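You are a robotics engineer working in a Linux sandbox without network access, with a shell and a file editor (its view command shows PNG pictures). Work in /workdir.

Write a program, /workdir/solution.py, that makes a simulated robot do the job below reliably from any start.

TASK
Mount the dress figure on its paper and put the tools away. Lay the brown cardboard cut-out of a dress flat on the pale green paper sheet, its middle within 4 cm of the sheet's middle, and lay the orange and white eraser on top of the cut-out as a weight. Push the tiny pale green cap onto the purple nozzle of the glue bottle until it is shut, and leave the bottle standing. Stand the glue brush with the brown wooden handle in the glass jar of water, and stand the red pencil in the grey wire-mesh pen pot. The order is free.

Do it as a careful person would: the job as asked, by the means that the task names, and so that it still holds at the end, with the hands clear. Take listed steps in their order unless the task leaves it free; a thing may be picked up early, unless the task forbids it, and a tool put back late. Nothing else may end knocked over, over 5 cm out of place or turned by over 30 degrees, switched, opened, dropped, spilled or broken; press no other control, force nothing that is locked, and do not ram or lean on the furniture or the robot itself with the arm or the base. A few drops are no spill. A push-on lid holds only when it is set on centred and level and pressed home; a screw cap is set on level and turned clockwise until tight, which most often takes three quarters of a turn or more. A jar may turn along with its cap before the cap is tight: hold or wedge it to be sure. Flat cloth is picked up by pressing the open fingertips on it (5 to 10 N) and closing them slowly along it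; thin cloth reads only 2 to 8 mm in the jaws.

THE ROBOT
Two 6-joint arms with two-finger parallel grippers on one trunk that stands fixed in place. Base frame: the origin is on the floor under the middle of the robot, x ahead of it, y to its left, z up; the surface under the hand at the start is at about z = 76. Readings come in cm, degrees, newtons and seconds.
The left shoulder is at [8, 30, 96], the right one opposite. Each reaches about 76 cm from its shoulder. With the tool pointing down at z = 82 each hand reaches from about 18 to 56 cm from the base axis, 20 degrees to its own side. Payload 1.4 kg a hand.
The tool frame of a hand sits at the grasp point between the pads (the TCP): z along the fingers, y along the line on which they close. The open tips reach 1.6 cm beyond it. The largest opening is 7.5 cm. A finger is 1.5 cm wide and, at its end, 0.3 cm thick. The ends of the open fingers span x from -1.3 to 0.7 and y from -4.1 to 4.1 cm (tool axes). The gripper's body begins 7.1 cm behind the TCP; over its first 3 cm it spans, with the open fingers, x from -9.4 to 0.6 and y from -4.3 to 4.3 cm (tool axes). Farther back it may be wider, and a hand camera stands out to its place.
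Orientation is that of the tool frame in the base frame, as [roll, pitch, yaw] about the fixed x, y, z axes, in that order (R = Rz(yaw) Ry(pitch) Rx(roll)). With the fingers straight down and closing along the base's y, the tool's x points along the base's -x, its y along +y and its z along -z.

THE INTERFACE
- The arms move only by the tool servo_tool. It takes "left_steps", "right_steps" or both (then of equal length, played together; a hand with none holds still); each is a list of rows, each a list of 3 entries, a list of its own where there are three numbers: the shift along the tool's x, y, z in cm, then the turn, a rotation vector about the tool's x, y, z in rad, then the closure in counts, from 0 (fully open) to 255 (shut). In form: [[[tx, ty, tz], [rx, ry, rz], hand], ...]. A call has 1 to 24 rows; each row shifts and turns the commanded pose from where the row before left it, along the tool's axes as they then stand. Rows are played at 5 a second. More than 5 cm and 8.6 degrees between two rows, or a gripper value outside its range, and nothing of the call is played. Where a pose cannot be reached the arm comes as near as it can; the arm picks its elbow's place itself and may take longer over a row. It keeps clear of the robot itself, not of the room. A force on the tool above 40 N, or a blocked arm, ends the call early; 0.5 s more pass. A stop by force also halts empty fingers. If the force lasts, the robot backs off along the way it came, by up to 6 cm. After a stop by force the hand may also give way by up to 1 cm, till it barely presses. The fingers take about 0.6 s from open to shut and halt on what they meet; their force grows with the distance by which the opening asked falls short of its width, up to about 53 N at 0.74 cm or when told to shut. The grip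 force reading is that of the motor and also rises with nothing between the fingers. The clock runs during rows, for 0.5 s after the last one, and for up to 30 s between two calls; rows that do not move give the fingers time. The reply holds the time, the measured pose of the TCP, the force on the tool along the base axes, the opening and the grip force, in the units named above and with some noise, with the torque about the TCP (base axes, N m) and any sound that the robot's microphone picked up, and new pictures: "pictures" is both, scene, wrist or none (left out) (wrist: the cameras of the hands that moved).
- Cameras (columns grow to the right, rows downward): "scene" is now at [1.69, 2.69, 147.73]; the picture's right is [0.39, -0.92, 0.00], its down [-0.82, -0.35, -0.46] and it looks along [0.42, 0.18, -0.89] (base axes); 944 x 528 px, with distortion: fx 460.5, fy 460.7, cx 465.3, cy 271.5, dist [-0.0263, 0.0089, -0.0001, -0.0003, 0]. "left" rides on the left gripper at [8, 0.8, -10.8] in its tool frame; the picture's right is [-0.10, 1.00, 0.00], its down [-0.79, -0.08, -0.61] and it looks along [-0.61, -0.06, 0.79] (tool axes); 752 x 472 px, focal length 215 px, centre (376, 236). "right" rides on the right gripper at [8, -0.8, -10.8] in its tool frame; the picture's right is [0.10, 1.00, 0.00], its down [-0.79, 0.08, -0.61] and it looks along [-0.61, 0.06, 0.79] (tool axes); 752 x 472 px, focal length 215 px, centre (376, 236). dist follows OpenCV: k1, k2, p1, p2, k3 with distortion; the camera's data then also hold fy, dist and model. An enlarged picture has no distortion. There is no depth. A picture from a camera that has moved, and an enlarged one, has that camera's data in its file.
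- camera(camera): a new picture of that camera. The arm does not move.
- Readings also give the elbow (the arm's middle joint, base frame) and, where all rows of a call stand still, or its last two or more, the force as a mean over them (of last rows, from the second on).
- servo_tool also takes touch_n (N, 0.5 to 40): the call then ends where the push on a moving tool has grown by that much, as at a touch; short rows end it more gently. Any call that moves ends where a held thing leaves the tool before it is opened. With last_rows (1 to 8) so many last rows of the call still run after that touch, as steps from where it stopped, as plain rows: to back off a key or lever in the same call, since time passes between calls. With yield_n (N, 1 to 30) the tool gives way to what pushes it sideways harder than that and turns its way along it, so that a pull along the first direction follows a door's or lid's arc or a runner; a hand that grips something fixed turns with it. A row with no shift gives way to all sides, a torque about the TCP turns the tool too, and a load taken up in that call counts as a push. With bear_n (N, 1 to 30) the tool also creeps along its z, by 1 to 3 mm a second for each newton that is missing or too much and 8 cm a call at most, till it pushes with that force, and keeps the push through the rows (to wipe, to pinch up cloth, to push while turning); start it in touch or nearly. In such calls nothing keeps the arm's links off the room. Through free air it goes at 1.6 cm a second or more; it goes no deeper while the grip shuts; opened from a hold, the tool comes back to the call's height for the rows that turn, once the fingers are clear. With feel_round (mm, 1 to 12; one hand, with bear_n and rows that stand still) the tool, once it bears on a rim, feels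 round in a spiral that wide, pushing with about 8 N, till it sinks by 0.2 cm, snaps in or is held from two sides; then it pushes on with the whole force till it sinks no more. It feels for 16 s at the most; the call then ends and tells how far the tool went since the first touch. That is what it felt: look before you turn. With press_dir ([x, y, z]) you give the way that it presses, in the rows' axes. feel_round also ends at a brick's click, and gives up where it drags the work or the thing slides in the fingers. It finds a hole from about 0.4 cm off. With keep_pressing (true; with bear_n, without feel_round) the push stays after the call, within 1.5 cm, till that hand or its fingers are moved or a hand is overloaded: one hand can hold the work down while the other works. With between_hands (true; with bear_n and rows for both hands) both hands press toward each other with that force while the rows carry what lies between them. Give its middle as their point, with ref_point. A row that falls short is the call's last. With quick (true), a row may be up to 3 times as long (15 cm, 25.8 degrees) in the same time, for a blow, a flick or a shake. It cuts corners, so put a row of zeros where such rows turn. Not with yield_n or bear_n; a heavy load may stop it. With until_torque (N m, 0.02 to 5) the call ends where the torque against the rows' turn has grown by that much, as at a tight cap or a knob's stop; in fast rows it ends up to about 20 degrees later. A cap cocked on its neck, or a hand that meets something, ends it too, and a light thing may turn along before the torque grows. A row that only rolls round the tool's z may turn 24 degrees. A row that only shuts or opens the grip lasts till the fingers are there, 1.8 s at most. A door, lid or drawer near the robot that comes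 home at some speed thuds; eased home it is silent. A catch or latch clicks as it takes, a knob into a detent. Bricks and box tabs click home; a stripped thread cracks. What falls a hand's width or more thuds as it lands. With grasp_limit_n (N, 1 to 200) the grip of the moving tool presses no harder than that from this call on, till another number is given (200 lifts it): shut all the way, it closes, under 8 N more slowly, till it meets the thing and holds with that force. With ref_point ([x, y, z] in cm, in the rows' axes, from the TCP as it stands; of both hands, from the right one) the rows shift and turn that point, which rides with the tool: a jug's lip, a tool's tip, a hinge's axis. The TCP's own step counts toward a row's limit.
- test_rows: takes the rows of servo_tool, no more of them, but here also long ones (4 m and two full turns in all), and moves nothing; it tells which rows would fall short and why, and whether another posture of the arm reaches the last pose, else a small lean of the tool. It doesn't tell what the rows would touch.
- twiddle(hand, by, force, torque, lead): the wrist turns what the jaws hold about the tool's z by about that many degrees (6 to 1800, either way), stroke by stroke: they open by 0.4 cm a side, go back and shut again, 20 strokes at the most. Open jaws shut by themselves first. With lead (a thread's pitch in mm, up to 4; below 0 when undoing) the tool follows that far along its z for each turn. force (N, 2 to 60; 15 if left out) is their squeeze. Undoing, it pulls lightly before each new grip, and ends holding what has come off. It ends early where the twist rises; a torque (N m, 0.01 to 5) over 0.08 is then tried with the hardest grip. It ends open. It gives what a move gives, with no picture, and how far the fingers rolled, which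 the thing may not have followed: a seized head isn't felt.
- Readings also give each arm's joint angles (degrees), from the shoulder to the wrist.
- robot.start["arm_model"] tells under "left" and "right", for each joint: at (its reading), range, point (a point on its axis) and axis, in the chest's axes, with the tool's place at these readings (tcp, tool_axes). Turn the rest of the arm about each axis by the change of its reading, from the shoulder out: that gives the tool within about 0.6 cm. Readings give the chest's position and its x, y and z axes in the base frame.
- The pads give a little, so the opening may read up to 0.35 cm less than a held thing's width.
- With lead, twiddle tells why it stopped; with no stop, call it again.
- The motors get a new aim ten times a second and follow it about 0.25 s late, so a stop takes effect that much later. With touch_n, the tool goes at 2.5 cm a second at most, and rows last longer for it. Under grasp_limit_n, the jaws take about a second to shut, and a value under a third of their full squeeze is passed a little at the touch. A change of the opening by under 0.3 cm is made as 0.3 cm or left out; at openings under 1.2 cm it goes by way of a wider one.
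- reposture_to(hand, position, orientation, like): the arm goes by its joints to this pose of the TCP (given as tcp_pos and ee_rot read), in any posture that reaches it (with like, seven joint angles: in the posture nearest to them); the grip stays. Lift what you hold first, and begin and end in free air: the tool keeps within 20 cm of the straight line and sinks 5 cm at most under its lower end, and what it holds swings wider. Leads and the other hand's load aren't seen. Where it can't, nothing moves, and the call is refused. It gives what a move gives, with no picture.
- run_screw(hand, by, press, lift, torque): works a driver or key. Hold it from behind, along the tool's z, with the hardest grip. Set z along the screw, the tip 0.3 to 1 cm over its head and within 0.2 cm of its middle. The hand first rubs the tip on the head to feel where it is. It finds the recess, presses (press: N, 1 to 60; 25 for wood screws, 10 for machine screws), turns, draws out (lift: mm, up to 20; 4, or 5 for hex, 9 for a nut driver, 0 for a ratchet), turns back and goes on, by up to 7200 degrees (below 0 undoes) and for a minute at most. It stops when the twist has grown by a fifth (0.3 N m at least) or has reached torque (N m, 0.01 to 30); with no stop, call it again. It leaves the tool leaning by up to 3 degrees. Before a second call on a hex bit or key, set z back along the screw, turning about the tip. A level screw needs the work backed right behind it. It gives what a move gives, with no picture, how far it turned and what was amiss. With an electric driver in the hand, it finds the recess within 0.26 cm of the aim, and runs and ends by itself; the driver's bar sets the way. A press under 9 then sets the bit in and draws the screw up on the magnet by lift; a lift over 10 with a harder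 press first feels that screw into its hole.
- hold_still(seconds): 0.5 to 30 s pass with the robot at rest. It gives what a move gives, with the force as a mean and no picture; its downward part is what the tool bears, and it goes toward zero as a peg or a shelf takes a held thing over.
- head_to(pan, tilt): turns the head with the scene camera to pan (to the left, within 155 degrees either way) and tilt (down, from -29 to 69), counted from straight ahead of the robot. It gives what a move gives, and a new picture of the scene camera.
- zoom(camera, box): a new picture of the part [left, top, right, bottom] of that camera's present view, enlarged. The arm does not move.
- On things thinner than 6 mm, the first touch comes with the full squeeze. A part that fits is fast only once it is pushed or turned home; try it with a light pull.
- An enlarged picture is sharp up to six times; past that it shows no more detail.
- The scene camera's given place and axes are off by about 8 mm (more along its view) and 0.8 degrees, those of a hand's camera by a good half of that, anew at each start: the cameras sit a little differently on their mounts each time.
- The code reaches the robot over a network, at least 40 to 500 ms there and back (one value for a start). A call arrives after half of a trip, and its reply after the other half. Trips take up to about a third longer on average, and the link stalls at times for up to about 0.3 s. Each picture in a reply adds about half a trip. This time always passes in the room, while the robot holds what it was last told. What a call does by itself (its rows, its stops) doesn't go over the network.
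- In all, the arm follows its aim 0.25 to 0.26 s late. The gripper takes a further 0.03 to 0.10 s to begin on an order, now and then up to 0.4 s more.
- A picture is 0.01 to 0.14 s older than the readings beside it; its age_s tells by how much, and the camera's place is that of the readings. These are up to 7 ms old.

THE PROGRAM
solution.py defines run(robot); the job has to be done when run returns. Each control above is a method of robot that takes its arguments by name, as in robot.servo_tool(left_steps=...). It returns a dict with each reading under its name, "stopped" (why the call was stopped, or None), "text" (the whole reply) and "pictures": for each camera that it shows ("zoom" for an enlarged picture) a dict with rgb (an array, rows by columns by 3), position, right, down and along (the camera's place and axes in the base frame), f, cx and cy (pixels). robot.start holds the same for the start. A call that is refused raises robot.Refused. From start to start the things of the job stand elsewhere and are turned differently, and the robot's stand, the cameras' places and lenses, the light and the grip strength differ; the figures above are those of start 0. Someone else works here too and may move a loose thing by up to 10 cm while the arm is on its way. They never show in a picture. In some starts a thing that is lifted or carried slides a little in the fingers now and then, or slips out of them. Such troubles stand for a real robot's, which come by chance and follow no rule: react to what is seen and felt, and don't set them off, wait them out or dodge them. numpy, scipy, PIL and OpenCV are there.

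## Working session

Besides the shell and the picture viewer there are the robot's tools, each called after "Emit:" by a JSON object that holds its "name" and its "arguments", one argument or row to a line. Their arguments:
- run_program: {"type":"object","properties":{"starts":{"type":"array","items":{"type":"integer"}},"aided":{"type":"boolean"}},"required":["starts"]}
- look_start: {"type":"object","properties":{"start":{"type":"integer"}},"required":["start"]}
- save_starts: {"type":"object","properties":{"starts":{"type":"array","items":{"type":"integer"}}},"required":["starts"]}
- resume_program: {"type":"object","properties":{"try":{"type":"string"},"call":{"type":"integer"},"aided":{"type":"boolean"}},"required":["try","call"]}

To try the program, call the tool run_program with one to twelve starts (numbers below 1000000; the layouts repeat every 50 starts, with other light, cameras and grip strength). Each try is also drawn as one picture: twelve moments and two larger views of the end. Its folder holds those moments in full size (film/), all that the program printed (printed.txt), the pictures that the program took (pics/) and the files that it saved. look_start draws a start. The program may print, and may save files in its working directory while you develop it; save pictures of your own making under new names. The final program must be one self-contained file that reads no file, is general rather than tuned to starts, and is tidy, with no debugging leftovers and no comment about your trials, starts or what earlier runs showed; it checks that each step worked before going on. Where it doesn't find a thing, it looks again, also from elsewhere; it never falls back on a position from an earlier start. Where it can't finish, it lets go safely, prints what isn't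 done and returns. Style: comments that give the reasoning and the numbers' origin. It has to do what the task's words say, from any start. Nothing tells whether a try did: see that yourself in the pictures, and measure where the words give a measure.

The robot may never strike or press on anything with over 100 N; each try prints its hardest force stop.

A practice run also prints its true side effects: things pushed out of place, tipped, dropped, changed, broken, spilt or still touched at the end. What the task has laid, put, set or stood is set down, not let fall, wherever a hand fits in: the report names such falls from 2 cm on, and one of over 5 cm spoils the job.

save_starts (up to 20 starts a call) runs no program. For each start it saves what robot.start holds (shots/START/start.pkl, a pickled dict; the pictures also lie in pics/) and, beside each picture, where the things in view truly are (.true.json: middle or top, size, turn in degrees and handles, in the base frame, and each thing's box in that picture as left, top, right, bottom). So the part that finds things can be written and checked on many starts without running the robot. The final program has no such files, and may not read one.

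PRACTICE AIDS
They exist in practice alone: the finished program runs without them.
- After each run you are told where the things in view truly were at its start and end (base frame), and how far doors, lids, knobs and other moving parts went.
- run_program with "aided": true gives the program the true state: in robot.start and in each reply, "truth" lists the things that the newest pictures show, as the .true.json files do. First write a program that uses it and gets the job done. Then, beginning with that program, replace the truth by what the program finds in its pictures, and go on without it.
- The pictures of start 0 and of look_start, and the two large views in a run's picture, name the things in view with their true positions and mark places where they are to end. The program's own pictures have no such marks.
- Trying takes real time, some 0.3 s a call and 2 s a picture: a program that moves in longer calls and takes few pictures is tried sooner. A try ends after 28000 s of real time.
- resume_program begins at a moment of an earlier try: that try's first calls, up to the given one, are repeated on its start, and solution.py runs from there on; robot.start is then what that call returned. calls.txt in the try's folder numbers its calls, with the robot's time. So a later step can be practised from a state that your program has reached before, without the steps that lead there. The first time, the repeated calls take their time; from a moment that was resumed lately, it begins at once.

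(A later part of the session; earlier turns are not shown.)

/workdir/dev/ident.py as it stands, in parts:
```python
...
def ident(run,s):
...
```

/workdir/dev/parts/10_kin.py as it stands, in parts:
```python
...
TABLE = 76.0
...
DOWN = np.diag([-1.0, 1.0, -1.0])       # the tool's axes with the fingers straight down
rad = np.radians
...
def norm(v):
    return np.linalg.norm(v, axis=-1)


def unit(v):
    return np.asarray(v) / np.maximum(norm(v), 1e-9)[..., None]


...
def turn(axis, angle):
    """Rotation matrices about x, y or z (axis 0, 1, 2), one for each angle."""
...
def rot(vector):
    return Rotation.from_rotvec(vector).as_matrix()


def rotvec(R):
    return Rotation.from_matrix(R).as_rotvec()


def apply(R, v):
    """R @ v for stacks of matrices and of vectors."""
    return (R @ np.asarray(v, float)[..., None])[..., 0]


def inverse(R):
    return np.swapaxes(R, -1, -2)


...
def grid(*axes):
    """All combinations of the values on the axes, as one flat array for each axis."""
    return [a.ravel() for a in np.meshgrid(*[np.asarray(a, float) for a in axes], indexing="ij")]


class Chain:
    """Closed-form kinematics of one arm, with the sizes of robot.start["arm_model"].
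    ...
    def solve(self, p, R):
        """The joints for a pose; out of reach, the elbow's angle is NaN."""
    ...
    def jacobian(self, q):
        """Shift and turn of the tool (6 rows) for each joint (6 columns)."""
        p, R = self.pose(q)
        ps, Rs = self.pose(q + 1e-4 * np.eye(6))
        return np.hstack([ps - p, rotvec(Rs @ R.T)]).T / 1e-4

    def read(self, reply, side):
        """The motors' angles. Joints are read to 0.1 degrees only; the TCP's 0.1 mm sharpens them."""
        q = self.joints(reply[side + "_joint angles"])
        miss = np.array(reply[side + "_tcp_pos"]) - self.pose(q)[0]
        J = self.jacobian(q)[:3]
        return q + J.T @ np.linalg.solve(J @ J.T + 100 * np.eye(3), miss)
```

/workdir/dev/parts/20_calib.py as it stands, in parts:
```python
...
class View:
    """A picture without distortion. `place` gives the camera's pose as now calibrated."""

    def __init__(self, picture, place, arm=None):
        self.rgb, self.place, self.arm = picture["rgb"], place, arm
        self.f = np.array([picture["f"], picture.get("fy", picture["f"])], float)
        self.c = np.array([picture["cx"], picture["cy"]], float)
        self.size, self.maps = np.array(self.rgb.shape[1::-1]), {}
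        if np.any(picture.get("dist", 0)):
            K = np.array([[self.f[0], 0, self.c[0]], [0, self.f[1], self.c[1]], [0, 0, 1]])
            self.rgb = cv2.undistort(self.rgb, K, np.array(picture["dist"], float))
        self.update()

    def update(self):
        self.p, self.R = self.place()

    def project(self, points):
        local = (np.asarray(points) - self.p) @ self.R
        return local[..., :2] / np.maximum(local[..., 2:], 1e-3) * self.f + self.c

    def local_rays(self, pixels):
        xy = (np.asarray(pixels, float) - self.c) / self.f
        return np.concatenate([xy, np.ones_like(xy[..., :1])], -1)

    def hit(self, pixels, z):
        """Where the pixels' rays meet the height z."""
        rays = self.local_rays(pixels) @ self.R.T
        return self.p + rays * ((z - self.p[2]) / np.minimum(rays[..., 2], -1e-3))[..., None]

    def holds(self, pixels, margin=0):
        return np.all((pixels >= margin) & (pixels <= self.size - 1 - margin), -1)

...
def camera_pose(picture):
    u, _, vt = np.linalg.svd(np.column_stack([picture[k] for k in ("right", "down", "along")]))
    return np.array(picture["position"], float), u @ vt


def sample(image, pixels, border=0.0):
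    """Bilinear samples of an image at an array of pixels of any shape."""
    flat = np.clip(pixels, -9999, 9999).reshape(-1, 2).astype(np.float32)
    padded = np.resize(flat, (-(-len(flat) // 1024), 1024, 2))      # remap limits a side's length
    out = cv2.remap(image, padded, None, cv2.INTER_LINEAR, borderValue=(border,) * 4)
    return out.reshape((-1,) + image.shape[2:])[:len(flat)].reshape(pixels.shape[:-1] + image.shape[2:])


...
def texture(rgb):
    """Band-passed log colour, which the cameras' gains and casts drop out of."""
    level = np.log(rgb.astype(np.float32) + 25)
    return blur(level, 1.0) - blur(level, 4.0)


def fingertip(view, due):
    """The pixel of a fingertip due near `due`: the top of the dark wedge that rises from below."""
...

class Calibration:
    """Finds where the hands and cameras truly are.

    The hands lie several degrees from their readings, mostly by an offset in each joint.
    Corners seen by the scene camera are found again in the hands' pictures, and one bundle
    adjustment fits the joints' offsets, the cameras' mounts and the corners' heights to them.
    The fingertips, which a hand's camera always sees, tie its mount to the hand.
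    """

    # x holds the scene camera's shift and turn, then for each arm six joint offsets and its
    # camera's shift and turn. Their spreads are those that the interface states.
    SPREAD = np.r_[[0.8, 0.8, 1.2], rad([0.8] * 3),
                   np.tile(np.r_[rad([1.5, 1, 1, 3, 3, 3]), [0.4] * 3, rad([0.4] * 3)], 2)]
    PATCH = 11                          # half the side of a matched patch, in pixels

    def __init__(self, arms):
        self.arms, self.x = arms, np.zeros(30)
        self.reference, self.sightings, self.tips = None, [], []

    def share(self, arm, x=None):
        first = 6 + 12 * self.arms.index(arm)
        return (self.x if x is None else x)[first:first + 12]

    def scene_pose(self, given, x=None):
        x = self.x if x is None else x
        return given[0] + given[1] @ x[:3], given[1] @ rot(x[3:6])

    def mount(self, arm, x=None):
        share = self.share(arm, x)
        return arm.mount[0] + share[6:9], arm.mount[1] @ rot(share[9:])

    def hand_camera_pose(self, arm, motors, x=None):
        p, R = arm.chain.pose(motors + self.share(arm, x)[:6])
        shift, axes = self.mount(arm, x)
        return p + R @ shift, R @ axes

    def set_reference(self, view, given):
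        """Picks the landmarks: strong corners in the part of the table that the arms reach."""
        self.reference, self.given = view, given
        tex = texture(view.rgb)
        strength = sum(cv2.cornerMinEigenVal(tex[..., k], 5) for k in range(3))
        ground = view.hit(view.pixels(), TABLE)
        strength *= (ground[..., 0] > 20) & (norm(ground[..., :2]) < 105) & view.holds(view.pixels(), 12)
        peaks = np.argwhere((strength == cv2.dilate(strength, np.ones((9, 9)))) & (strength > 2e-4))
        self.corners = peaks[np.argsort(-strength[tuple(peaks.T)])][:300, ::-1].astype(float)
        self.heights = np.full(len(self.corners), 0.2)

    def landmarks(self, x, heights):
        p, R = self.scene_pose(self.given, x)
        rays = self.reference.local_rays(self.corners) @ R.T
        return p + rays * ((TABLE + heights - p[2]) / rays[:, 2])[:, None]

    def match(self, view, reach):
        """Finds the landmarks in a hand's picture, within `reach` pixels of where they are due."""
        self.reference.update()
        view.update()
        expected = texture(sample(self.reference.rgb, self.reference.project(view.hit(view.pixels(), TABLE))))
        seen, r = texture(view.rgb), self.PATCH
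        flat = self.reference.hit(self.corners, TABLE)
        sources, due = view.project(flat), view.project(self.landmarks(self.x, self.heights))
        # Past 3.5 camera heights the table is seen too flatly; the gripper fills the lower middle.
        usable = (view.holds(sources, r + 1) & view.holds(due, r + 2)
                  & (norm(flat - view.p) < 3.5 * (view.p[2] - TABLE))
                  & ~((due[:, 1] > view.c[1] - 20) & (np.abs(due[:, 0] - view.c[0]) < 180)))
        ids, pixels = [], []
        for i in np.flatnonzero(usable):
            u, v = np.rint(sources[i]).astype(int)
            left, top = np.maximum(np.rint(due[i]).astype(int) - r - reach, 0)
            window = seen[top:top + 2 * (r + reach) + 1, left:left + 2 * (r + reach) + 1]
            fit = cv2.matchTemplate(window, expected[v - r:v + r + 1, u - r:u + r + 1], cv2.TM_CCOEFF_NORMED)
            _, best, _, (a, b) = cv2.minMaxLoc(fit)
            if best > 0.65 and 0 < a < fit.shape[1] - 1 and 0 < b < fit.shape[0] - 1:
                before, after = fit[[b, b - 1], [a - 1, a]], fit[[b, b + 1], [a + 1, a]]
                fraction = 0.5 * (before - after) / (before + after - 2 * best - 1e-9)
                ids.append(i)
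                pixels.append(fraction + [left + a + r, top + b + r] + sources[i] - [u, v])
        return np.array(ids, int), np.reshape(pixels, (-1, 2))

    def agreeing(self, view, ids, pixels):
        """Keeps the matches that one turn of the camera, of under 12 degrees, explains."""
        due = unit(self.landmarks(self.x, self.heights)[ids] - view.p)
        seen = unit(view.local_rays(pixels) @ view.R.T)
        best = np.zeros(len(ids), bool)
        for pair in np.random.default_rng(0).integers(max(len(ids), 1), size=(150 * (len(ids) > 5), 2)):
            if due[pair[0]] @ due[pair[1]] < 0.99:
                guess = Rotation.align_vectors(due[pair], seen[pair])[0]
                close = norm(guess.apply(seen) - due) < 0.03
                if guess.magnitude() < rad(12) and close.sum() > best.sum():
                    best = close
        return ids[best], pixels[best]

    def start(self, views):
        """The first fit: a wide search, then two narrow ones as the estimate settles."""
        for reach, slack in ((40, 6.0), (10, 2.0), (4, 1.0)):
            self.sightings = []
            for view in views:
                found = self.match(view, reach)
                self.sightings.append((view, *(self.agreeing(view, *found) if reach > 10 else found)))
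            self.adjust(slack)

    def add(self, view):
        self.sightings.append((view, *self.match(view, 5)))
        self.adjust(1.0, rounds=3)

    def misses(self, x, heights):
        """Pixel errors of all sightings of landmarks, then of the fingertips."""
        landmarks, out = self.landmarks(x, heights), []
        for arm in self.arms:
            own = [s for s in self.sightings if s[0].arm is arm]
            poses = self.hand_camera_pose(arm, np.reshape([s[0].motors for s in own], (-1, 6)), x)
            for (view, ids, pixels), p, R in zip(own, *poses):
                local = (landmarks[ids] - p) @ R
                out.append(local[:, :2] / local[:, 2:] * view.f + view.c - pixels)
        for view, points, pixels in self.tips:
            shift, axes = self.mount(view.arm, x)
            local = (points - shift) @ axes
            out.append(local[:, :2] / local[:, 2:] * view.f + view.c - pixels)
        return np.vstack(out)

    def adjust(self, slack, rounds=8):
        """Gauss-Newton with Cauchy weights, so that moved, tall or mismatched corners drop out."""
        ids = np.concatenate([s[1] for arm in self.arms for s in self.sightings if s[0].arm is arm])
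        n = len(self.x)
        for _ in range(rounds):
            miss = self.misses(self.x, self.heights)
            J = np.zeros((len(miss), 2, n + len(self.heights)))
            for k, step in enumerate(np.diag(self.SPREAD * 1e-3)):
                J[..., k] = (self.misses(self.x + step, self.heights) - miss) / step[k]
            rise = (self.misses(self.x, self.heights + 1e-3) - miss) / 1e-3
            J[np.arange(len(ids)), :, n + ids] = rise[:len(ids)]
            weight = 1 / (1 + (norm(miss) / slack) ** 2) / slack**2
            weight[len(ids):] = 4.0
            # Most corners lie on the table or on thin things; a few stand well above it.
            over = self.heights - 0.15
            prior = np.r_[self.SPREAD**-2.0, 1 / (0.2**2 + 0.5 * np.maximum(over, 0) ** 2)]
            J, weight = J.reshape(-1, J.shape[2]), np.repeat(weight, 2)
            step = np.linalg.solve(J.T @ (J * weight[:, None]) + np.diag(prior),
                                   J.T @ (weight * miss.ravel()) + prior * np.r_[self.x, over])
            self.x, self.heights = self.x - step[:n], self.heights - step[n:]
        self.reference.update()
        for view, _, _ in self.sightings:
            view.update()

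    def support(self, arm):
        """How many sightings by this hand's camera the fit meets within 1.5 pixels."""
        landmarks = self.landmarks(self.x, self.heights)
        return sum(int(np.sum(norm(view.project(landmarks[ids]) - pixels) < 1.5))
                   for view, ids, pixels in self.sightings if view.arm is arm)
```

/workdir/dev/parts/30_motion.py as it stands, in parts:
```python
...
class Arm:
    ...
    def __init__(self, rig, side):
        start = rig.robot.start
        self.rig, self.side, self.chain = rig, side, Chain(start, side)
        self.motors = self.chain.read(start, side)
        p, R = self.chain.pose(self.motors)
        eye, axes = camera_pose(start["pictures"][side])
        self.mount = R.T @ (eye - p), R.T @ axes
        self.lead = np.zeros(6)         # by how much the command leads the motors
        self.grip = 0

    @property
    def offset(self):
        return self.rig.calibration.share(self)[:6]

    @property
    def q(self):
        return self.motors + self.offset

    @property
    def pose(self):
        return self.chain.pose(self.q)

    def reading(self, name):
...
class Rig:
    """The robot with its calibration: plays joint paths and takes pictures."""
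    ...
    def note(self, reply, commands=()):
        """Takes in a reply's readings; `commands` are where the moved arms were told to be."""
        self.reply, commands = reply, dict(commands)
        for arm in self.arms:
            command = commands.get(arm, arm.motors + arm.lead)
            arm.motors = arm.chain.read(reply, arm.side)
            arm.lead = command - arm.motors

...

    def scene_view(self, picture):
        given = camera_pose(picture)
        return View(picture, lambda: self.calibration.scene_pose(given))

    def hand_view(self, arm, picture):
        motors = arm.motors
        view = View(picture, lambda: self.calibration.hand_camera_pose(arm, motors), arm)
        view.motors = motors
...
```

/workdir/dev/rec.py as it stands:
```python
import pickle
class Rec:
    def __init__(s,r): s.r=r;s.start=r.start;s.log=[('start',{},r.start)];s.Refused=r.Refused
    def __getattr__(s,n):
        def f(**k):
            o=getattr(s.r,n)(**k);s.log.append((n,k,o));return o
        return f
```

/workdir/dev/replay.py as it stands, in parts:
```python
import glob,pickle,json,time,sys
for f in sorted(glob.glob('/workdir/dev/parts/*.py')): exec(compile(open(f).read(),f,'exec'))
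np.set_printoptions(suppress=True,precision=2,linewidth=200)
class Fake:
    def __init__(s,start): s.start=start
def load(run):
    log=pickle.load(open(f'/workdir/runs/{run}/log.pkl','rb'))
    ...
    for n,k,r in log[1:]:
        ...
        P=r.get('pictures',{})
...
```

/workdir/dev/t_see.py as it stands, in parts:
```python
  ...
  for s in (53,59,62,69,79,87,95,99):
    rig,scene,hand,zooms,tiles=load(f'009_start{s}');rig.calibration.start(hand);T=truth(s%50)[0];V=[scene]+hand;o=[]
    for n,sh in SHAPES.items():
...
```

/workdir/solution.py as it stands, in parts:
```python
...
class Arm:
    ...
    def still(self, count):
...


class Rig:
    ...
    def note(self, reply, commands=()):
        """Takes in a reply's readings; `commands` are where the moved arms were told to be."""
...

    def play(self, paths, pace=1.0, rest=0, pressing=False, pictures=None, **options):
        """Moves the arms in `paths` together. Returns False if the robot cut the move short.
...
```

```bash
cd /workdir
cp dev/parts/20_calib.py dev/old_calib.py
python3 - <<'E'
p='/workdir/dev/parts/20_calib.py';s=open(p).read()
s=s[:s.index('class Calibration:')]+'''class Calibration:
    """Finds where the hands and cameras truly are.

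    The hands lie several degrees from their readings: each joint has an offset and each arm's
    base a shift. Corners seen by the scene camera are found again in the hands' pictures, and one
    bundle adjustment fits these errors, the cameras' mounts and the corners' heights to them.
    The fingertips, which a hand's camera always sees, tie its mount to the hand.
    """

    # x holds the scene camera's shift and turn, then for each arm six joint offsets, the base's shift
    # and the camera's shift and turn. Their spreads follow the errors that the interface states.
    SPREAD = np.r_[[0.7, 0.7, 1.2], rad([0.5] * 3),
                   np.tile(np.r_[rad([0.8, 0.6, 1, 2.5, 2.5, 2.5]), 0.7, 0.4, 0.4, [0.6] * 3, rad([0.3] * 3)], 2)]
    SAG = rad(0.17)                     # backlash and bending: each picture's own error in each joint
    PATCH = 11                          # half the side of a matched patch, in pixels
    TIPS = np.array([[0.57, -3.93, 1.6], [0.57, 3.93, 1.6]])    # the open fingers' ends, tool axes

    def __init__(self, arms):
        self.arms, self.x = arms, np.zeros(len(self.SPREAD))
        self.sightings, self.tips = [], []

    def first(self, arm):
        return 6 + 15 * self.arms.index(arm)

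    def share(self, arm, x=None):
        return (self.x if x is None else x)[self.first(arm):][:15]

    def scene_pose(self, given, x=None):
        x = self.x if x is None else x
        return given[0] + given[1] @ x[:3], given[1] @ rot(x[3:6])

    def mount(self, arm, x=None):
        share = self.share(arm, x)
        return arm.mount[0] + share[9:12], arm.mount[1] @ rot(share[12:])

    def hand_camera_pose(self, arm, motors, x=None):
        share = self.share(arm, x)
        p, R = arm.nominal.pose(motors + share[:6])
        shift, axes = self.mount(arm, x)
        return p + share[6:9] + R @ shift, R @ axes

    def set_reference(self, view, given):
        """Picks the landmarks: strong corners in the part of the table that the arms reach."""
        self.reference, self.given = view, given
        tex = texture(view.rgb)
        strength = sum(cv2.cornerMinEigenVal(tex[..., k], 5) for k in range(3))
        ground = view.hit(view.pixels(), TABLE)
        strength *= (ground[..., 0] > 20) & (norm(ground[..., :2]) < 105) & view.holds(view.pixels(), 12)
        peaks = np.argwhere((strength == cv2.dilate(strength, np.ones((9, 9)))) & (strength > 2e-4))
        self.corners = peaks[np.argsort(-strength[tuple(peaks.T)])][:300, ::-1].astype(float)
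        self.heights = np.full(len(self.corners), 0.1)

    def landmarks(self, x, heights):
        p, R = self.scene_pose(self.given, x)
        rays = self.reference.local_rays(self.corners) @ R.T
        return p + rays * ((TABLE + heights - p[2]) / rays[:, 2])[:, None]

    def match(self, view, reach):
        """Finds the landmarks in a hand's picture, within `reach` pixels of where they are due."""
        expected = texture(sample(self.reference.rgb, self.reference.project(view.hit(view.pixels(), TABLE))))
        seen, r = texture(view.rgb), self.PATCH
        flat = self.reference.hit(self.corners, TABLE)
        sources, due = view.project(flat), view.project(self.landmarks(self.x, self.heights))
        # Past 3.5 camera heights the table is seen too flatly; the gripper fills the lower middle.
        usable = (view.holds(sources, r + 1) & view.holds(due, r + 2)
                  & (norm(flat - view.p) < 3.5 * (view.p[2] - TABLE))
                  & ~((due[:, 1] > view.c[1] - 20) & (np.abs(due[:, 0] - view.c[0]) < 180)))
        ids, pixels = [], []
        for i in np.flatnonzero(usable):
            u, v = np.rint(sources[i]).astype(int)
            left, top = np.maximum(np.rint(due[i]).astype(int) - r - reach, 0)
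            window = seen[top:top + 2 * (r + reach) + 1, left:left + 2 * (r + reach) + 1]
            fit = cv2.matchTemplate(window, expected[v - r:v + r + 1, u - r:u + r + 1], cv2.TM_CCOEFF_NORMED)
            _, best, _, (a, b) = cv2.minMaxLoc(fit)
            if best > 0.65 and 0 < a < fit.shape[1] - 1 and 0 < b < fit.shape[0] - 1:
                before, after = fit[[b, b - 1], [a - 1, a]], fit[[b, b + 1], [a + 1, a]]
                fraction = 0.5 * (before - after) / (before + after - 2 * best - 1e-9)
                ids.append(i)
                pixels.append(fraction + [left + a + r, top + b + r] + sources[i] - [u, v])
        return np.array(ids, int), np.reshape(pixels, (-1, 2))

    def agreeing(self, view, ids, pixels):
        """Keeps the matches that one turn of the camera, of under 12 degrees, explains."""
        due = unit(self.landmarks(self.x, self.heights)[ids] - view.p)
        seen = unit(view.local_rays(pixels) @ view.R.T)
        best = np.zeros(len(ids), bool)
        for pair in np.random.default_rng(0).integers(max(len(ids), 1), size=(150 * (len(ids) > 5), 2)):
            if due[pair[0]] @ due[pair[1]] < 0.99:
                guess = Rotation.align_vectors(due[pair], seen[pair])[0]
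                close = norm(guess.apply(seen) - due) < 0.03
                if guess.magnitude() < rad(12) and close.sum() > best.sum():
                    best = close
        return ids[best], pixels[best]

    def find_tips(self, views):
        """Notes each fingertip's pixel, as the median over pictures with different backgrounds."""
        self.tips = []
        for arm, tip in itertools.product(self.arms, self.TIPS):
            own = [view for view in views if view.arm is arm]
            due = own[0].image((tip - arm.mount[0]) @ arm.mount[1])
            found = [pixel for pixel in (fingertip(view, due) for view in own) if pixel is not None]
            if found:
                self.tips.append((own[0], tip, np.median(found, 0)))

    def fit(self, views):
        """A wide search for the landmarks, then two narrow ones as the estimate settles."""
        self.find_tips(views)
        for reach, slack in ((40, 6.0), (10, 2.0), (4, 0.8)):
            self.sightings = []
            for view in views:
                found = self.match(view, reach)
                self.sightings.append((view, *(self.agreeing(view, *found) if reach > 10 else found)))
            self.adjust(slack)
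        for arm in self.arms:
            arm.offset, arm.chain.base = self.share(arm)[:6], arm.nominal.base + self.share(arm)[6:9]

    def misses(self, x, heights):
        """Pixel errors of all sightings of landmarks, then of the fingertips."""
        landmarks, out = self.landmarks(x, heights), []
        for view, ids, pixels in self.sightings:
            p, R = self.hand_camera_pose(view.arm, view.motors + view.sag, x)
            out.append(view.image((landmarks[ids] - p) @ R) - pixels)
        for view, tip, pixel in self.tips:
            shift, axes = self.mount(view.arm, x)
            out.append(view.image((tip - shift) @ axes) - pixel)
        return np.vstack(out)

    def adjust(self, slack, rounds=7):
        """Gauss-Newton with Cauchy weights, so that moved, tall or mismatched corners drop out."""
        views, ids, _ = zip(*self.sightings)
        ends = np.cumsum([0] + [len(own) for own in ids])
        n, m = len(self.x), len(self.heights)
        for _ in range(rounds):
            miss = self.misses(self.x, self.heights)
            J = np.zeros((len(miss), 2, n + m + 6 * len(views)))
            for k, step in enumerate(np.diag(self.SPREAD * 1e-3)):
                J[..., k] = (self.misses(self.x + step, self.heights) - miss) / step[k]
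            rise = (self.misses(self.x, self.heights + 1e-3) - miss) / 1e-3
            J[np.arange(ends[-1]), :, n + np.concatenate(ids)] = rise[:ends[-1]]
            for k, view in enumerate(views):
                own = J[ends[k]:ends[k + 1]]
                own[..., n + m + 6 * k:][..., :6] = own[..., self.first(view.arm):][..., :6]
            weight = 1 / (slack**2 + norm(miss) ** 2)
            weight[ends[-1]:] = 6.0
            # Most corners lie on the table or on thin things; a few stand well above it.
            over = self.heights - 0.1
            prior = np.r_[self.SPREAD**-2, 1 / (0.3**2 + 2 * over**2), np.full(6 * len(views), self.SAG**-2)]
            values = np.concatenate([self.x, over] + [view.sag for view in views])
            J, weight = J.reshape(-1, J.shape[2]), np.repeat(weight, 2)
            step = np.linalg.solve(J.T @ (J * weight[:, None]) + np.diag(prior),
                                   J.T @ (weight * miss.ravel()) + prior * values)
            self.x, self.heights = self.x - step[:n], self.heights - step[n:n + m]
            for view, change in zip(views, step[n + m:].reshape(-1, 6)):
                view.sag = view.sag - change
        for view in (self.reference, *views):
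            view.update()

    def support(self, arm):
        """How many sightings by this hand's camera the fit meets within 1.5 pixels."""
        landmarks = self.landmarks(self.x, self.heights)
        return sum(int(np.sum(norm(view.project(landmarks[ids]) - pixels) < 1.5))
                   for view, ids, pixels in self.sightings if view.arm is arm)
'''
s=s.replace('''    def __init__(self, picture, place, arm=None):
        self.rgb, self.place, self.arm = picture["rgb"], place, arm
''','''    def __init__(self, picture, place, arm=None):
        self.rgb, self.place, self.arm = picture["rgb"], place, arm
        if arm:
            self.motors, self.sag = arm.motors, np.zeros(6)
''').replace("self.p, self.R = self.place()","self.p, self.R = self.place(self)")
s=s.replace('''    def project(self, points):
        local = (np.asarray(points) - self.p) @ self.R
        return local[..., :2] / np.maximum(local[..., 2:], 1e-3) * self.f + self.c
''','''    def image(self, local):
        """The pixels of points given in the camera's axes."""
        return local[..., :2] / np.maximum(local[..., 2:], 1e-3) * self.f + self.c

    def project(self, points):
        return self.image((np.asarray(points) - self.p) @ self.R)
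''')
open(p,'w').write(s)
p='/workdir/dev/parts/30_motion.py';s=open(p).read()
s=s.replace('''        self.rig, self.side, self.chain = rig, side, Chain(start, side)
        self.motors = self.chain.read(start, side)
        p, R = self.chain.pose(self.motors)
''','''        self.rig, self.side = rig, side
        self.nominal = Chain(start, side)                           # as the robot reckons
        self.chain, self.offset = Chain(start, side), np.zeros(6)   # as calibrated
        self.motors = self.nominal.read(start, side)
        p, R = self.nominal.pose(self.motors)
''').replace('''    @property
    def offset(self):
        return self.rig.calibration.share(self)[:6]

''','').replace("arm.chain.read(reply","arm.nominal.read(reply")
s=s[:s.index("    def scene_view")]+'''    def scene_view(self, picture):
        given = camera_pose(picture)
        return View(picture, lambda view: self.calibration.scene_pose(given))

    def hand_view(self, arm, picture):
        return View(picture, lambda view: self.calibration.hand_camera_pose(arm, view.motors + view.sag), arm)
'''
open(p,'w').write(s)
E
sed -i 's/calibration.start(/calibration.fit(/' dev/t_see.py
cat > /tmp/c.py <<'E'
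src=open('/workdir/dev/t_see.py').read().split("if __name__")[0];exec(src)
X,Y,A=grid([30,42,54],[-30,-10,5],[-60,0,60])
for s in (62,87,99):
    def cal(run,sel):
        rig,scene,hand,zooms,tiles=load(run);t=time.time();rig.calibration.fit([hand[i] for i in sel] if sel else hand);return rig,scene,time.time()-t
    ref,rs,_=cal(f'010_start{s}',None)
    print(s,[ (np.degrees(a.offset),ref.calibration.share(a)[6:12]) for a in ref.arms])
    for run,sel in (('010',range(10)),('009',range(10)),('010',[0,1,2,3,4,5,6,7,8,9,16,17,22,23,32,33])):
        rig,sc,t=cal(f'{run}_start{s}',list(sel));o=[]
        for a,b in zip(rig.arms,ref.arms):
            P=np.c_[X,Y*(1 if a.side=='right' else -1),0*X+78];R=turn(2,rad(A))@DOWN
            P2=sc.hit(rs.project(P-[0,0,2]),76)+[0,0,2];q=a.chain.solve(P2,R);m=np.isfinite(q).all(1)
            p,Rr=b.chain.pose(q[m]-a.offset+b.offset);e=p-P[m];r=np.degrees(rotvec(Rr@inverse(R[m])))
            o.append(f"{a.side} n{rig.calibration.support(a)} mean{e.mean(0)} sd{e.std(0)} rot{np.abs(r).mean(0)}")
        print('  ',run,f'{t:.0f}s',*o)
E
python3 /tmp/c.py; python3 dev/t_see.py 1 | cut -c1-420
```

```text
62 [(array([-0.63,  0.59, -1.18, -1.64, -1.91,  2.37]), array([-0.88,  0.08,  0.15,  0.09, -0.08, -0.05])), (array([-0.76,  0.23,  0.27,  0.06, -2.47,  1.83]), array([ 0.5 , -0.29,  0.34, -0.12,  0.35,  0.68]))]
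   010 5s left n242 mean[ 0.07  0.03 -0.04] sd[0.11 0.03 0.01] rot[0.23 0.19 0.01] right n241 mean[ 0.   -0.16 -0.02] sd[0.03 0.04 0.06] rot[0.1  0.1  0.14]
   009 5s left n248 mean[-0.14  0.05  0.01] sd[0.17 0.06 0.04] rot[0.38 0.29 0.06] right n254 mean[-0.03 -0.16  0.07] sd[0.06 0.05 0.04] rot[0.09 0.05 0.22]
   010 7s left n323 mean[ 0.09 -0.03 -0.03] sd[0.08 0.04 0.01] rot[0.17 0.08 0.  ] right n332 mean[ 0.03 -0.08 -0.05] sd[0.04 0.02 0.04] rot[0.07 0.05 0.12]
87 [(array([ 0.53,  0.43, -0.44,  0.3 ,  1.84,  2.1 ]), array([-0.3 ,  0.07,  0.17,  0.65,  0.56, -0.41])), (array([ 0.06,  0.1 , -0.07,  0.88,  0.43,  0.78]), array([ 0.04, -0.12, -0.05,  0.27,  0.02,  0.19]))]
   010 5s left n208 mean[ 0.11  0.04 -0.13] sd[0.03 0.03 0.01] rot[0.07 0.19 0.02] right n234 mean[ 0.03 -0.07 -0.05] sd[0.03 0.01 0.05] rot[0.21 0.24 0.14]
   009 5s left n199 mean[ 0.15  0.01 -0.06] sd[0.02 0.03 0.02] rot[0.08 0.24 0.02] right n240 mean[ 0.02 -0.15 -0.1 ] sd[0.04 0.03 0.04] rot[0.13 0.18 0.08]
   010 7s left n278 mean[ 0.15  0.01 -0.05] sd[0.04 0.04 0.02] rot[0.05 0.16 0.1 ] right n333 mean[ 0.06 -0.05  0.04] sd[0.04 0.02 0.02] rot[0.15 0.19 0.09]
99 [(array([ 0.44,  0.52, -1.71,  4.66,  0.36, -0.38]), array([ 0.84,  0.41, -0.7 ,  0.16, -0.25,  0.5 ])), (array([ 1.07,  0.34, -0.42, -2.85,  2.21,  5.26]), array([-1.4 , -0.21,  0.23, -0.81, -0.11,  1.06]))]
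   010 5s left n240 mean[ 0.21 -0.03 -0.05] sd[0.21 0.1  0.04] rot[0.04 0.05 0.19] right n261 mean[-0.1  -0.11 -0.25] sd[0.18 0.07 0.08] rot[0.54 0.58 0.07]
   009 5s left n274 mean[ 0.24  0.1  -0.16] sd[0.12 0.14 0.02] rot[0.24 0.26 0.17] right n251 mean[-0.02  0.06 -0.35] sd[0.1  0.04 0.07] rot[0.58 0.58 0.08]
   010 7s left n326 mean[ 0.31 -0.05  0.01] sd[0.2  0.11 0.07] rot[0.01 0.03 0.45] right n373 mean[-0.02 -0.06 -0.15] sd[0.13 0.06 0.06] rot[0.34 0.34 0.12]
53 she 0.77/0.33 s0.62 (-0.8,-0.7) 0.0s | cut 0.88/0.33 s0.87 (-1.2,-0.8) 0.3s | era 0.61/0.32 s0.66 (+0.0,-0.7) 0.0s | pen 0.87/0.60 s0.80 (-0.8,-0.5) 0.0s | bru 0.70/0.62 s0.76 (-0.8,-0.2) 0.2s | cap 0.84/0.27 s0.81 (-1.0,-0.4) 0.0s | bot 0.51/0.27 s0.73 (-1.1,-0.7) 0.0s | jar 0.58/0.28 s0.58 (-1.2,-0.8) 0.1s | pot 0.54/0.13 s0.34 (-0.9,-0.6) 0.1s
59 she 0.72/0.24 s0.61 (+0.5,-0.7) 0.0s | cut 0.97/0.44 s0.93 (-0.1,-0.3) 0.3s | era 0.77/0.37 s0.70 (-0.2,-0.4) 0.0s | pen 0.94/0.00 s0.73 (+0.1,-0.1) 0.0s | bru 0.80/0.58 s0.92 (-0.0,-0.0) 0.2s | cap 0.89/0.34 s0.76 (-0.1,-0.2) 0.0s | bot 0.59/0.25 s0.55 (-0.0,-0.1) 0.0s | jar 0.61/0.49 s0.65 (-0.4,-0.3) 0.1s | pot 0.61/0.16 s0.61 (+0.0,-0.4) 0.1s
62 she 0.94/0.59 s0.98 (-0.1,-0.2) 0.0s | cut 0.87/0.46 s0.84 (-0.1,+0.3) 0.5s | era 0.66/0.16 s0.64 (-0.3,+0.5) 0.0s | pen 0.97/0.65 s0.94 (+0.3,+0.3) 0.0s | bru 0.81/0.67 s0.83 (+0.1,+0.2) 0.4s | cap 0.89/0.39 s0.84 (+0.0,+0.2) 0.0s | bot 0.59/0.24 s0.64 (+0.2,+0.1) 0.0s | jar 0.58/0.26 s0.65 (-0.3,+0.3) 0.1s | pot 0.67/0.17 s0.66 (-0.2,+0.1) 0.1s
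69 she 0.91/0.52 s0.98 (-0.1,-0.9) 0.0s | cut 0.94/0.46 s0.89 (-0.2,-0.8) 0.7s | era 0.73/0.16 s0.59 (-0.3,-0.8) 0.0s | pen 0.98/0.66 s0.78 (+0.1,-0.7) 0.0s | bru 0.86/0.67 s0.89 (+0.4,-0.6) 0.5s | cap 0.41/0.32 s0.54 (+40.7,+20.0) 0.0s | bot 0.59/0.09 s0.63 (+0.4,-0.7) 0.0s | jar 0.64/0.38 s0.66 (-0.2,-0.6) 0.1s | pot 0.67/0.19 s0.69 (-0.1,-0.9) 0.1s
79 she 0.31/0.28 s0.31 (+56.6,+4.2) 0.0s | cut 0.69/0.22 s0.74 (-0.8,+0.2) 0.9s | era 0.69/0.18 s0.85 (-0.6,+0.2) 0.0s | pen 0.96/0.68 s0.95 (-0.9,+0.6) 0.0s | bru 0.93/0.66 s0.85 (-0.5,+0.6) 0.7s | cap 0.87/0.43 s0.84 (-0.8,+0.3) 0.0s | bot 0.60/0.00 s0.65 (-0.6,+0.2) 0.0s | jar 0.65/0.41 s0.67 (-0.6,+0.4) 0.1s | pot 0.60/0.18 s0.63 (-0.6,+0.2) 0.1s
87 she 0.93/0.00 s0.98 (-0.2,-0.5) 0.0s | cut 0.93/0.42 s0.90 (-0.2,+0.0) 0.3s | era 0.70/0.24 s0.68 (-0.5,-0.1) 0.0s | pen 0.94/0.65 s0.94 (-0.2,-0.2) 0.0s | bru 0.95/0.69 s0.92 (-0.2,-0.0) 0.2s | cap 0.89/0.34 s0.80 (-0.2,-0.1) 0.0s | bot 0.65/0.24 s0.50 (+0.1,-0.4) 0.0s | jar 0.61/0.39 s0.65 (-0.5,-0.2) 0.1s | pot 0.67/0.17 s0.63 (-0.3,-0.1) 0.1s
95 she 0.74/0.00 s0.63 (-0.1,-0.2) 0.0s | cut 0.88/0.37 s0.87 (-0.5,+0.0) 0.2s | era 0.66/0.38 s0.67 (-0.9,+0.0) 0.0s | pen 0.85/0.57 s0.95 (-0.5,+0.1) 0.0s | bru 0.97/0.68 s0.92 (-0.7,+0.1) 0.2s | cap 0.88/0.26 s0.82 (-0.7,+0.0) 0.0s | bot 0.67/0.26 s0.72 (-0.3,+0.0) 0.0s | jar 0.39/0.38 s0.59 (+2.1,+0.4) 0.1s | pot 0.53/0.21 s0.57 (-0.8,+0.1) 0.1s
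99 she 0.95/0.00 s1.00 (+0.0,+0.1) 0.0s | cut 0.91/0.38 s0.92 (-0.2,+0.3) 0.3s | era 0.76/0.30 s0.77 (-0.2,+0.2) 0.0s | pen 0.93/0.79 s0.95 (-0.2,+0.5) 0.0s | bru 0.89/0.68 s0.99 (-0.3,+0.8) 0.2s | cap 0.90/0.40 s0.87 (-0.2,+0.5) 0.0s | bot 0.49/0.25 s0.71 (+0.1,+0.3) 0.0s | jar 0.53/0.30 s0.61 (-0.3,+0.3) 0.1s | pot 0.69/0.23 s0.73 (-0.0,+0.4) 0.1s
```

```bash
cd /workdir; cat > /tmp/c.py <<'E'
exec(open('/workdir/dev/replay.py').read())
log=pickle.load(open('/workdir/runs/010_start99/log.pkl','rb'))
rig=Rig(Fake(log[0][2]));print(np.degrees(rig.arms[1].chain.low),np.degrees(rig.arms[1].chain.high))
for n,k,r in log[1:]:
    if n=='servo_tool' and ('out of reach' in r['text'] or r['stopped']): print(r['text'][:700],r['right_joint angles'],r['left_joint angles'])
print(log[3][2]['text'][:1500])
# stiffness
for run in ('010_start99','010_start62'):
  log=pickle.load(open(f'/workdir/runs/{run}/log.pkl','rb'));rig=Rig(Fake(log[0][2]))
  for a in rig.arms:
    p,R=a.nominal.pose(a.motors);D=[];T=[]
    for n,k,r in log[1:]:
        if n!='servo_tool': continue
        if 'out of reach' in r['text']: break
        for s,t,g in k[a.side+'_steps']: p=p+R@s;R=R@rot(t)
        m=a.nominal.read(r,a.side);J=a.nominal.jacobian(m)
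        D.append(np.degrees(a.nominal.solve(p,R)-m));T.append(J[:3].T@r[a.side+'_wrist_force']/100+J[3:].T@r[a.side+'_ft_torque'])
    D=np.array(D);T=np.array(T);print(run,a.side,'K Nm/deg',np.array([np.polyfit(D[:,j],T[:,j],1)[0] for j in range(6)]),'corr',np.array([np.corrcoef(D[:,j],T[:,j])[0,1] for j in range(6)]),'lead sd',D.std(0),'mean',D.mean(0))
E
python3 /tmp/c.py
```

```text
[-148.  -88.    2.  -88.  -88. -118.] [173. 118. 175.  88.  88. 118.]
clock: 137.5
left_tcp_pos: [63.54, 28.07, 101.77]
left_ee_rot: [151.2, 4.1, 72.6]
left_wrist_force: [11.2, -0.3, 1.9]
left_ft_torque: [0.09, 0.06, -0.02]
left_width: 7.5
left_gripper_force: 0.0
left_joint angles: [3.2, 52.1, 0.0, 25.9, 74.7, 79.7, -100.7]
left_elbow: [28.82, 28.69, 112.2]
right_tcp_pos: [64.26, -29.71, 102.24]
right_ee_rot: [-150.4, 2.0, -72.3]
right_wrist_force: [-3.4, 0.0, 0.2]
right_ft_torque: [0.08, -0.11, -0.02]
right_width: 7.5
right_gripper_force: 0.0
right_joint angles: [1.7, 56.4, 0.0, 17.0, 78.3, 80.5, -103.1]
right_elbow: [29.99, -29.31, 110.6]
right hand out of reach, approached as far as the arm can: row 1 (row 1: the arm can't take that pose from this posture;  [1.7, 56.4, 0.0, 17.0, 78.3, 80.5, -103.1] [3.2, 52.1, 0.0, 25.9, 74.7, 79.7, -100.7]
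clock: 8.8
left_tcp_pos: [30.81, 23.97, 99.19]
left_ee_rot: [-169.7, -36.8, -113.4]
left_wrist_force: [0.7, 0.5, 0.8]
left_ft_torque: [0.08, 0.0, -0.03]
left_width: 7.5
left_gripper_force: 0.1
left_joint angles: [-15.1, 8.2, 0.0, 107.8, 80.1, 55.1, 49.8]
left_elbow: [11.58, 31.5, 122.09]
right_tcp_pos: [30.63, -23.83, 99.07]
right_ee_rot: [169.7, -36.9, 112.9]
right_wrist_force: [2.4, -0.6, 2.5]
right_ft_torque: [-0.07, 0.04, 0.01]
right_width: 7.5
right_gripper_force: 0.0
right_joint angles: [-15.0, 7.6, 0.0, 108.9, 79.4, 54.8, 50.4]
right_elbow: [11.29, -31.41, 122.17]
left joints allow a turn about the tool's z of: [180.0, -60.0]
right joints allow a turn about the tool's z of: [60.0, -180.0]
chest position: [-0.0, 0.01, 96.01]
chest axes: [[1.0, 0.0, 0.0], [0.0, 1.0, 0.0], [0.0, 0.0, 1.0]]
head pan, tilt: [17.3, 59.7]
 ** On entry to DLASCL parameter number  4 had an illegal value
 ** On entry to DLASCL parameter number  4 had an illegal value
 ** On entry to DLASCL parameter number  4 had an illegal value
 ** On entry to DLASCL parameter number  4 had an illegal value
 ** On entry to DLASCL parameter number  5 had an illegal value
 ** On entry to DLASCL parameter number  4 had an illegal valueTraceback (most recent call last):
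  File "/tmp/c.py", line 18, in <module>
    D=np.array(D);T=np.array(T);print(run,a.side,'K Nm/deg',np.array([np.polyfit(D[:,j],T[:,j],1)[0] for j in range(6)]),'corr',np.array([np.corrcoef(D[:,j],T[:,j])[0,1] for j in range(6)]),'lead sd',D.std(0),'mean',D.mean(0))
                                                                      ~~~~~~~~~~^^^^^^^^^^^^^^^^^
    c, resids, rank, s = lstsq(lhs, rhs, rcond)
                         ~~~~~^^^^^^^^^^^^^^^^^
    x, resids, rank, s = _umath_linalg.lstsq(a, b, rcond,
                         ~~~~~~~~~~~~~~~~~~~^^^^^^^^^^^^^
                                             signature=signature)
                                             ^^^^^^^^^^^^^^^^^^^^
    raise LinAlgError("SVD did not converge in Linear Least Squares")
numpy.linalg.LinAlgError: SVD did not converge in Linear Least Squares
```

```bash
cd /workdir; sed -i 's/    D=np.array(D);T=np.array(T);/    D=np.array(D);T=np.array(T);print(D[::6]) if a.side=="left" else 0;ok=np.isfinite(D).all(1)\&(np.abs(np.nan_to_num(D)).max(1)<2);D=D[ok];T=T[ok];/; /^print(log/d; /print(r\[.text/d; /^for n,k,r in log\[1:\]:$/d' /tmp/c.py; python3 /tmp/c.py; grep -o "row 1 (row 1.*" runs/010_start99/calls.txt | head -2
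```

```text
[-148.  -88.    2.  -88.  -88. -118.] [173. 118. 175.  88.  88. 118.]
[[ 0.16 -1.09 -0.12  0.31 -0.41 -0.35]
 [ 0.19  0.31 -0.16  2.17 -0.56  0.24]
 [-0.11 -0.85  0.03 -0.45 -0.36  0.38]
 [ 0.27  0.79 -0.46  0.45  0.24 -0.15]
 [-0.24 -0.01 -0.83  0.38 -0.29  0.48]
 [-0.23 -0.23 -0.45  0.71  0.44  0.58]
 [-0.14  2.61 -7.32  3.49 -0.17  0.37]]
010_start99 left K Nm/deg [-0.6   0.55 -0.71 -0.51 -0.03 -0.03] corr [-0.19  0.51 -0.23 -0.19 -0.07 -0.07] lead sd [0.21 0.6  0.44 0.45 0.4  0.37] mean [-0.01 -0.27 -0.1   0.07  0.01  0.06]
010_start99 right K Nm/deg [-0.93 -0.03 -0.73  0.35 -0.1  -0.05] corr [-0.3  -0.02 -0.4   0.16 -0.26 -0.11] lead sd [0.2  0.62 0.67 0.49 0.45 0.32] mean [-0.04 -0.13 -0.09 -0.03  0.01 -0.09]
[[ 0.25 -0.53 -0.32  0.06  0.2  -0.25]
 [ 0.18  1.06 -0.57  0.89 -0.43  0.37]
 [-0.13 -0.68 -0.11  0.2  -0.01  0.4 ]
 [ 0.3   0.74 -0.7   0.75  0.6  -0.27]
 [-0.15  0.35 -1.05  0.32 -0.1   0.24]
 [-0.15 -0.38 -0.45  0.57  0.42  0.18]
 [-0.3    nan   nan   nan -0.54  0.2 ]]
010_start62 left K Nm/deg [-1.42  0.13 -1.04 -0.6   0.02 -0.06] corr [-0.48  0.13 -0.46 -0.19  0.05 -0.1 ] lead sd [0.21 0.64 0.51 0.31 0.37 0.27] mean [-0.01  0.01 -0.42  0.25  0.06 -0.02]
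010_start62 right K Nm/deg [-1.47  0.47 -0.99  0.27 -0.05 -0.11] corr [-0.45  0.48 -0.41  0.09 -0.08 -0.21] lead sd [0.21 0.68 0.53 0.35 0.34 0.37] mean [ 0.03 -0.36  0.24 -0.17  0.06  0.04]
```

```bash
cd /workdir; cat > dev/e6.py <<'E'
def run(robot):
    np.set_printoptions(suppress=True,precision=2,linewidth=200)
    robot=Rec(robot);rig=Rig(robot);L,R=rig.arms;out=[]
    R.grip=255
    for P,yaw in (([40,-42],0),([48,-42],70)):
        M=turn(2,rad(yaw))@DOWN
        q=lambda z,dx=0,dy=0:R.chain.solve(np.array([P[0]+dx,P[1]+dy,z]),M)
        rig.play({R:[q(86)]},rest=1)
        for z,dx,dy in ((82,0,0),(81,0,0),(81,.3,0),(81,0,.3),(81.2,0,0),(80,0,0),(79.5,0,0),(79,0,0),(78.5,0,0)):
            rig.play({R:[q(z,dx,dy)]},pace=.5,rest=1);print('to',z,dx,dy,'err',R.pose[0]-[P[0]+dx,P[1]+dy,z],np.degrees(R.q-q(z,dx,dy)))
        c=R.motors+R.lead;p,Rm=R.chain.pose(c)
        for d in [[0,0,-.4]]*9+[[.5,0,0],[-.5,0,0],[-.5,0,0],[.5,0,0],[0,.5,0],[0,-.5,0],[0,-.5,0],[0,.5,0]]+[[0,0,.6]]*6:
            p=p+d;r=robot.servo_tool(right_steps=[[(Rm.T@d).tolist(),[0,0,0],255]]+R.still(2));rig.note(r)
            if r['stopped']: print(r['stopped']);break
            J=R.chain.jacobian(R.motors);D=R.chain.solve(p,Rm)-R.motors;F=np.array(r['right_mean force']);T=J[:3].T@F/100+J[3:].T@r['right_ft_torque']
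            print(R.pose[0],F,np.degrees(D),T);out.append((D,T))
        R.lead=np.zeros(6);rig.play({R:[q(86)]},rest=1)
    D,T=np.array(out).transpose(1,0,2);print('K',[np.polyfit(D[:,j],T[:,j],1)[0].round(1) for j in range(6)])
E
cat dev/parts/*.py dev/rec.py dev/e6.py > solution.py
```

```text
(no output)
```

Emit:
{"name": "run_program", "arguments": {
  "starts": [62]
}}

```text
start 62: the program ran to its end; ended at 95 s after 68 calls; force stops 0; side effects: none; picture: runs/011_start62/film.png
truly, at the start (base frame, cm): cardboard dress cut-out middle [52.6, -26.5, 76.2], turned 3.0 degrees; green paper sheet middle [34.0, -17.0, 76.2], its own corners [[23.1, -2.4, 76.1], [23.9, -32.0, 77.0], [44.9, -31.3, 77.4], [44.1, -1.9, 76.1]], 100% lying open; eraser middle [61.9, -21.3, 76.6], turned 126.0 degrees; glue bottle middle [32.2, 7.9, 82.4], turned 126.0 degrees; glue brush middle [54.4, 35.0, 76.6], turned 71.0 degrees; brush water jar middle [56.7, 1.3, 80.4], turned 100.0 degrees; pencil middle [38.4, 22.2, 76.4], turned 46.0 degrees; pen pot middle [69.1, 0.5, 80.9], turned -68.0 degrees; glue bottle cap middle [38.0, 5.0, 77.1], turned -90.0 degrees; cardboard base middle [34.9, 54.8, 76.5], turned 0.0 degrees; masking tape roll middle [65.0, 30.0, 76.9], turned -90.0 degrees; lake photo middle [56.5, 56.5, 76.1], its own corners [[51.3, 59.1, 76.0], [52.1, 52.7, 76.0], [61.7, 53.9, 76.0], [60.9, 60.3, 76.0]], 100% lying open; rolled paper rose middle [57.0, -58.5, 76.6], turned -90.0 degrees; rolled paper rose middle [63.5, -57.5, 76.6], turned -90.0 degrees; cardboard strut middle [70.0, 51.0, 76.2], turned -102.0 degrees; rolled paper rose middle [61.5, -62.5, 76.6], turned -90.0 degrees
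truly, at the end (base frame, cm): cardboard dress cut-out middle [52.6, -26.5, 76.2], turned 3.0 degrees; green paper sheet middle [34.0, -17.0, 76.2], its own corners [[23.1, -2.4, 76.1], [23.9, -32.0, 77.0], [44.9, -31.3, 77.4], [44.1, -1.9, 76.1]], 100% lying open; eraser middle [61.9, -21.3, 76.6], turned 126.0 degrees; glue bottle middle [32.2, 7.9, 82.4], turned 126.0 degrees; glue brush middle [54.4, 35.0, 76.6], turned 71.0 degrees; brush water jar middle [56.7, 1.3, 80.4], turned 100.0 degrees; pencil middle [38.4, 22.2, 76.4], turned 46.0 degrees; pen pot middle [69.1, 0.5, 80.9], turned -68.0 degrees; rolled paper rose middle [57.0, -58.5, 76.6], turned -90.0 degrees; rolled paper rose middle [63.5, -57.5, 76.6], turned -90.0 degrees; rolled paper rose middle [61.5, -62.5, 76.6], turned -90.0 degrees; glue bottle cap middle [38.0, 5.0, 77.1], turned -90.0 degrees; cardboard base middle [34.9, 54.8, 76.5], turned 0.0 degrees; masking tape roll middle [65.0, 30.0, 76.9], turned -90.0 degrees; wooden star middle [71.0, -57.2, 76.2], turned -80.0 degrees; wooden star middle [69.6, -62.6, 76.2], turned -50.0 degrees
02  0.05 -0.06]
[ 48.07 -42.05  77.61] [0.24 0.47 5.9 ] [-0.23  1.41  0.56 -0.99  0.21  0.25] [ 0.31 -2.39 -1.24  0.09  0.06 -0.08]
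[ 48.08 -42.05  77.59] [-0.42  0.56  7.06] [-0.23  1.85  0.73 -1.59  0.22  0.25] [ 0.24 -2.74 -1.25  0.27  0.19 -0.03]
[ 48.08 -42.06  77.56] [-0.92  0.78  8.67] [-0.23  2.28  0.86 -2.14  0.21  0.25] [ 0.3  -3.32 -1.41  0.4   0.22 -0.03]
[ 48.08 -42.07  77.56] [-1.84  1.3  10.09] [-0.26  2.77  0.94 -2.69  0.08  0.16] [ 0.42 -3.67 -1.31  0.7   0.21  0.  ]
[ 48.08 -42.07  77.53] [-3.18  1.88 11.39] [-0.29  3.22  1.03 -3.19 -0.   -0.04] [ 0.47 -4.03 -1.17  0.96  0.24  0.1 ]
[ 48.09 -42.08  77.48] [-3.49  1.99 12.48] [-0.36  3.62  1.13 -3.67 -0.22 -0.24] [ 0.45 -4.32 -1.18  1.15  0.26  0.14]
[ 48.12 -42.06  77.48] [-6.79  2.26 12.42] [-0.35  3.89  0.47 -3.96 -0.42 -0.33] [ 0.16 -3.83 -0.12  1.84  0.32  0.29]
[ 48.11 -42.06  77.48] [ 2.91  1.89 13.17] [-0.49  3.38  1.54 -4.04 -0.5  -0.44] [ 1.16 -5.84 -3.64 -0.4   0.12 -0.11]
[ 48.08 -42.06  77.48] [ 2.64  1.84 13.06] [-0.64  3.23  1.9  -3.39 -0.59 -0.56] [ 1.08 -5.67 -3.49 -0.32  0.14 -0.08]
[ 48.09 -42.05  77.47] [-7.31  2.85 13.06] [-0.53  3.73  0.83 -3.28 -0.59 -0.54] [ 0.35 -4.02 -0.09  1.9   0.24  0.31]
[ 48.11 -41.96  77.48] [-2.14  0.8  12.94] [-0.13  3.55  1.13 -3.38 -0.92 -0.21] [ 0.09 -4.85 -1.89  0.72  0.46  0.08]
[ 48.11 -42.03  77.5 ] [-4.21  3.2  12.76] [-0.71  3.72  0.84 -3.26 -1.   -0.74] [ 0.83 -4.36 -1.01  1.27  0.24  0.22]
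[ 48.08 -42.09  77.47] [-6.29  4.81 12.86] [-1.15  3.69  0.85 -3.51 -0.69 -1.28] [ 1.19 -4.03 -0.25  1.78  0.04  0.4 ]
[ 48.1  -42.04  77.48] [-2.44  2.43 12.81] [-0.59  3.52  1.22 -3.69 -0.71 -0.64] [ 0.72 -4.73 -1.68  0.84  0.2   0.14]
[ 48.09 -42.04  77.52] [-2.25  2.23 10.53] [-0.59  2.85  1.04 -2.82 -0.7  -0.65] [ 0.65 -3.85 -1.3   0.74  0.16  0.14]
[ 48.09 -42.04  77.56] [2.04 1.94 8.3 ] [-0.59  2.17  0.89 -2.   -0.71 -0.64] [ 1.01 -3.67 -2.31 -0.26  0.09 -0.01]
[ 48.09 -42.03  77.6 ] [-0.07  1.6   5.87] [-0.6   1.53  0.65 -1.09 -0.7  -0.65] [ 0.63 -2.38 -1.15  0.11  0.05  0.07]
[ 48.08 -42.04  77.66] [3.44 1.07 3.45] [-0.59  0.91  0.43 -0.27 -0.71 -0.65] [ 0.79 -1.99 -1.86 -0.71 -0.08 -0.06]
[ 48.06 -42.03  77.69] [0.57 1.37 0.6 ] [-0.56  0.3   0.14  0.6  -0.62 -0.64] [ 0.53 -0.41 -0.35 -0.17 -0.16  0.11]
[ 48.01 -42.02  77.73] [ 1.37  0.88 -1.34] [-0.57 -0.31 -0.15  1.36 -0.62 -0.54] [ 0.43  0.27 -0.2  -0.36 -0.17  0.06]
K [np.float64(-57.7), np.float64(-64.4), np.float64(-87.2), np.float64(-15.4), np.float64(-4.7), np.float64(-10.5)]
```

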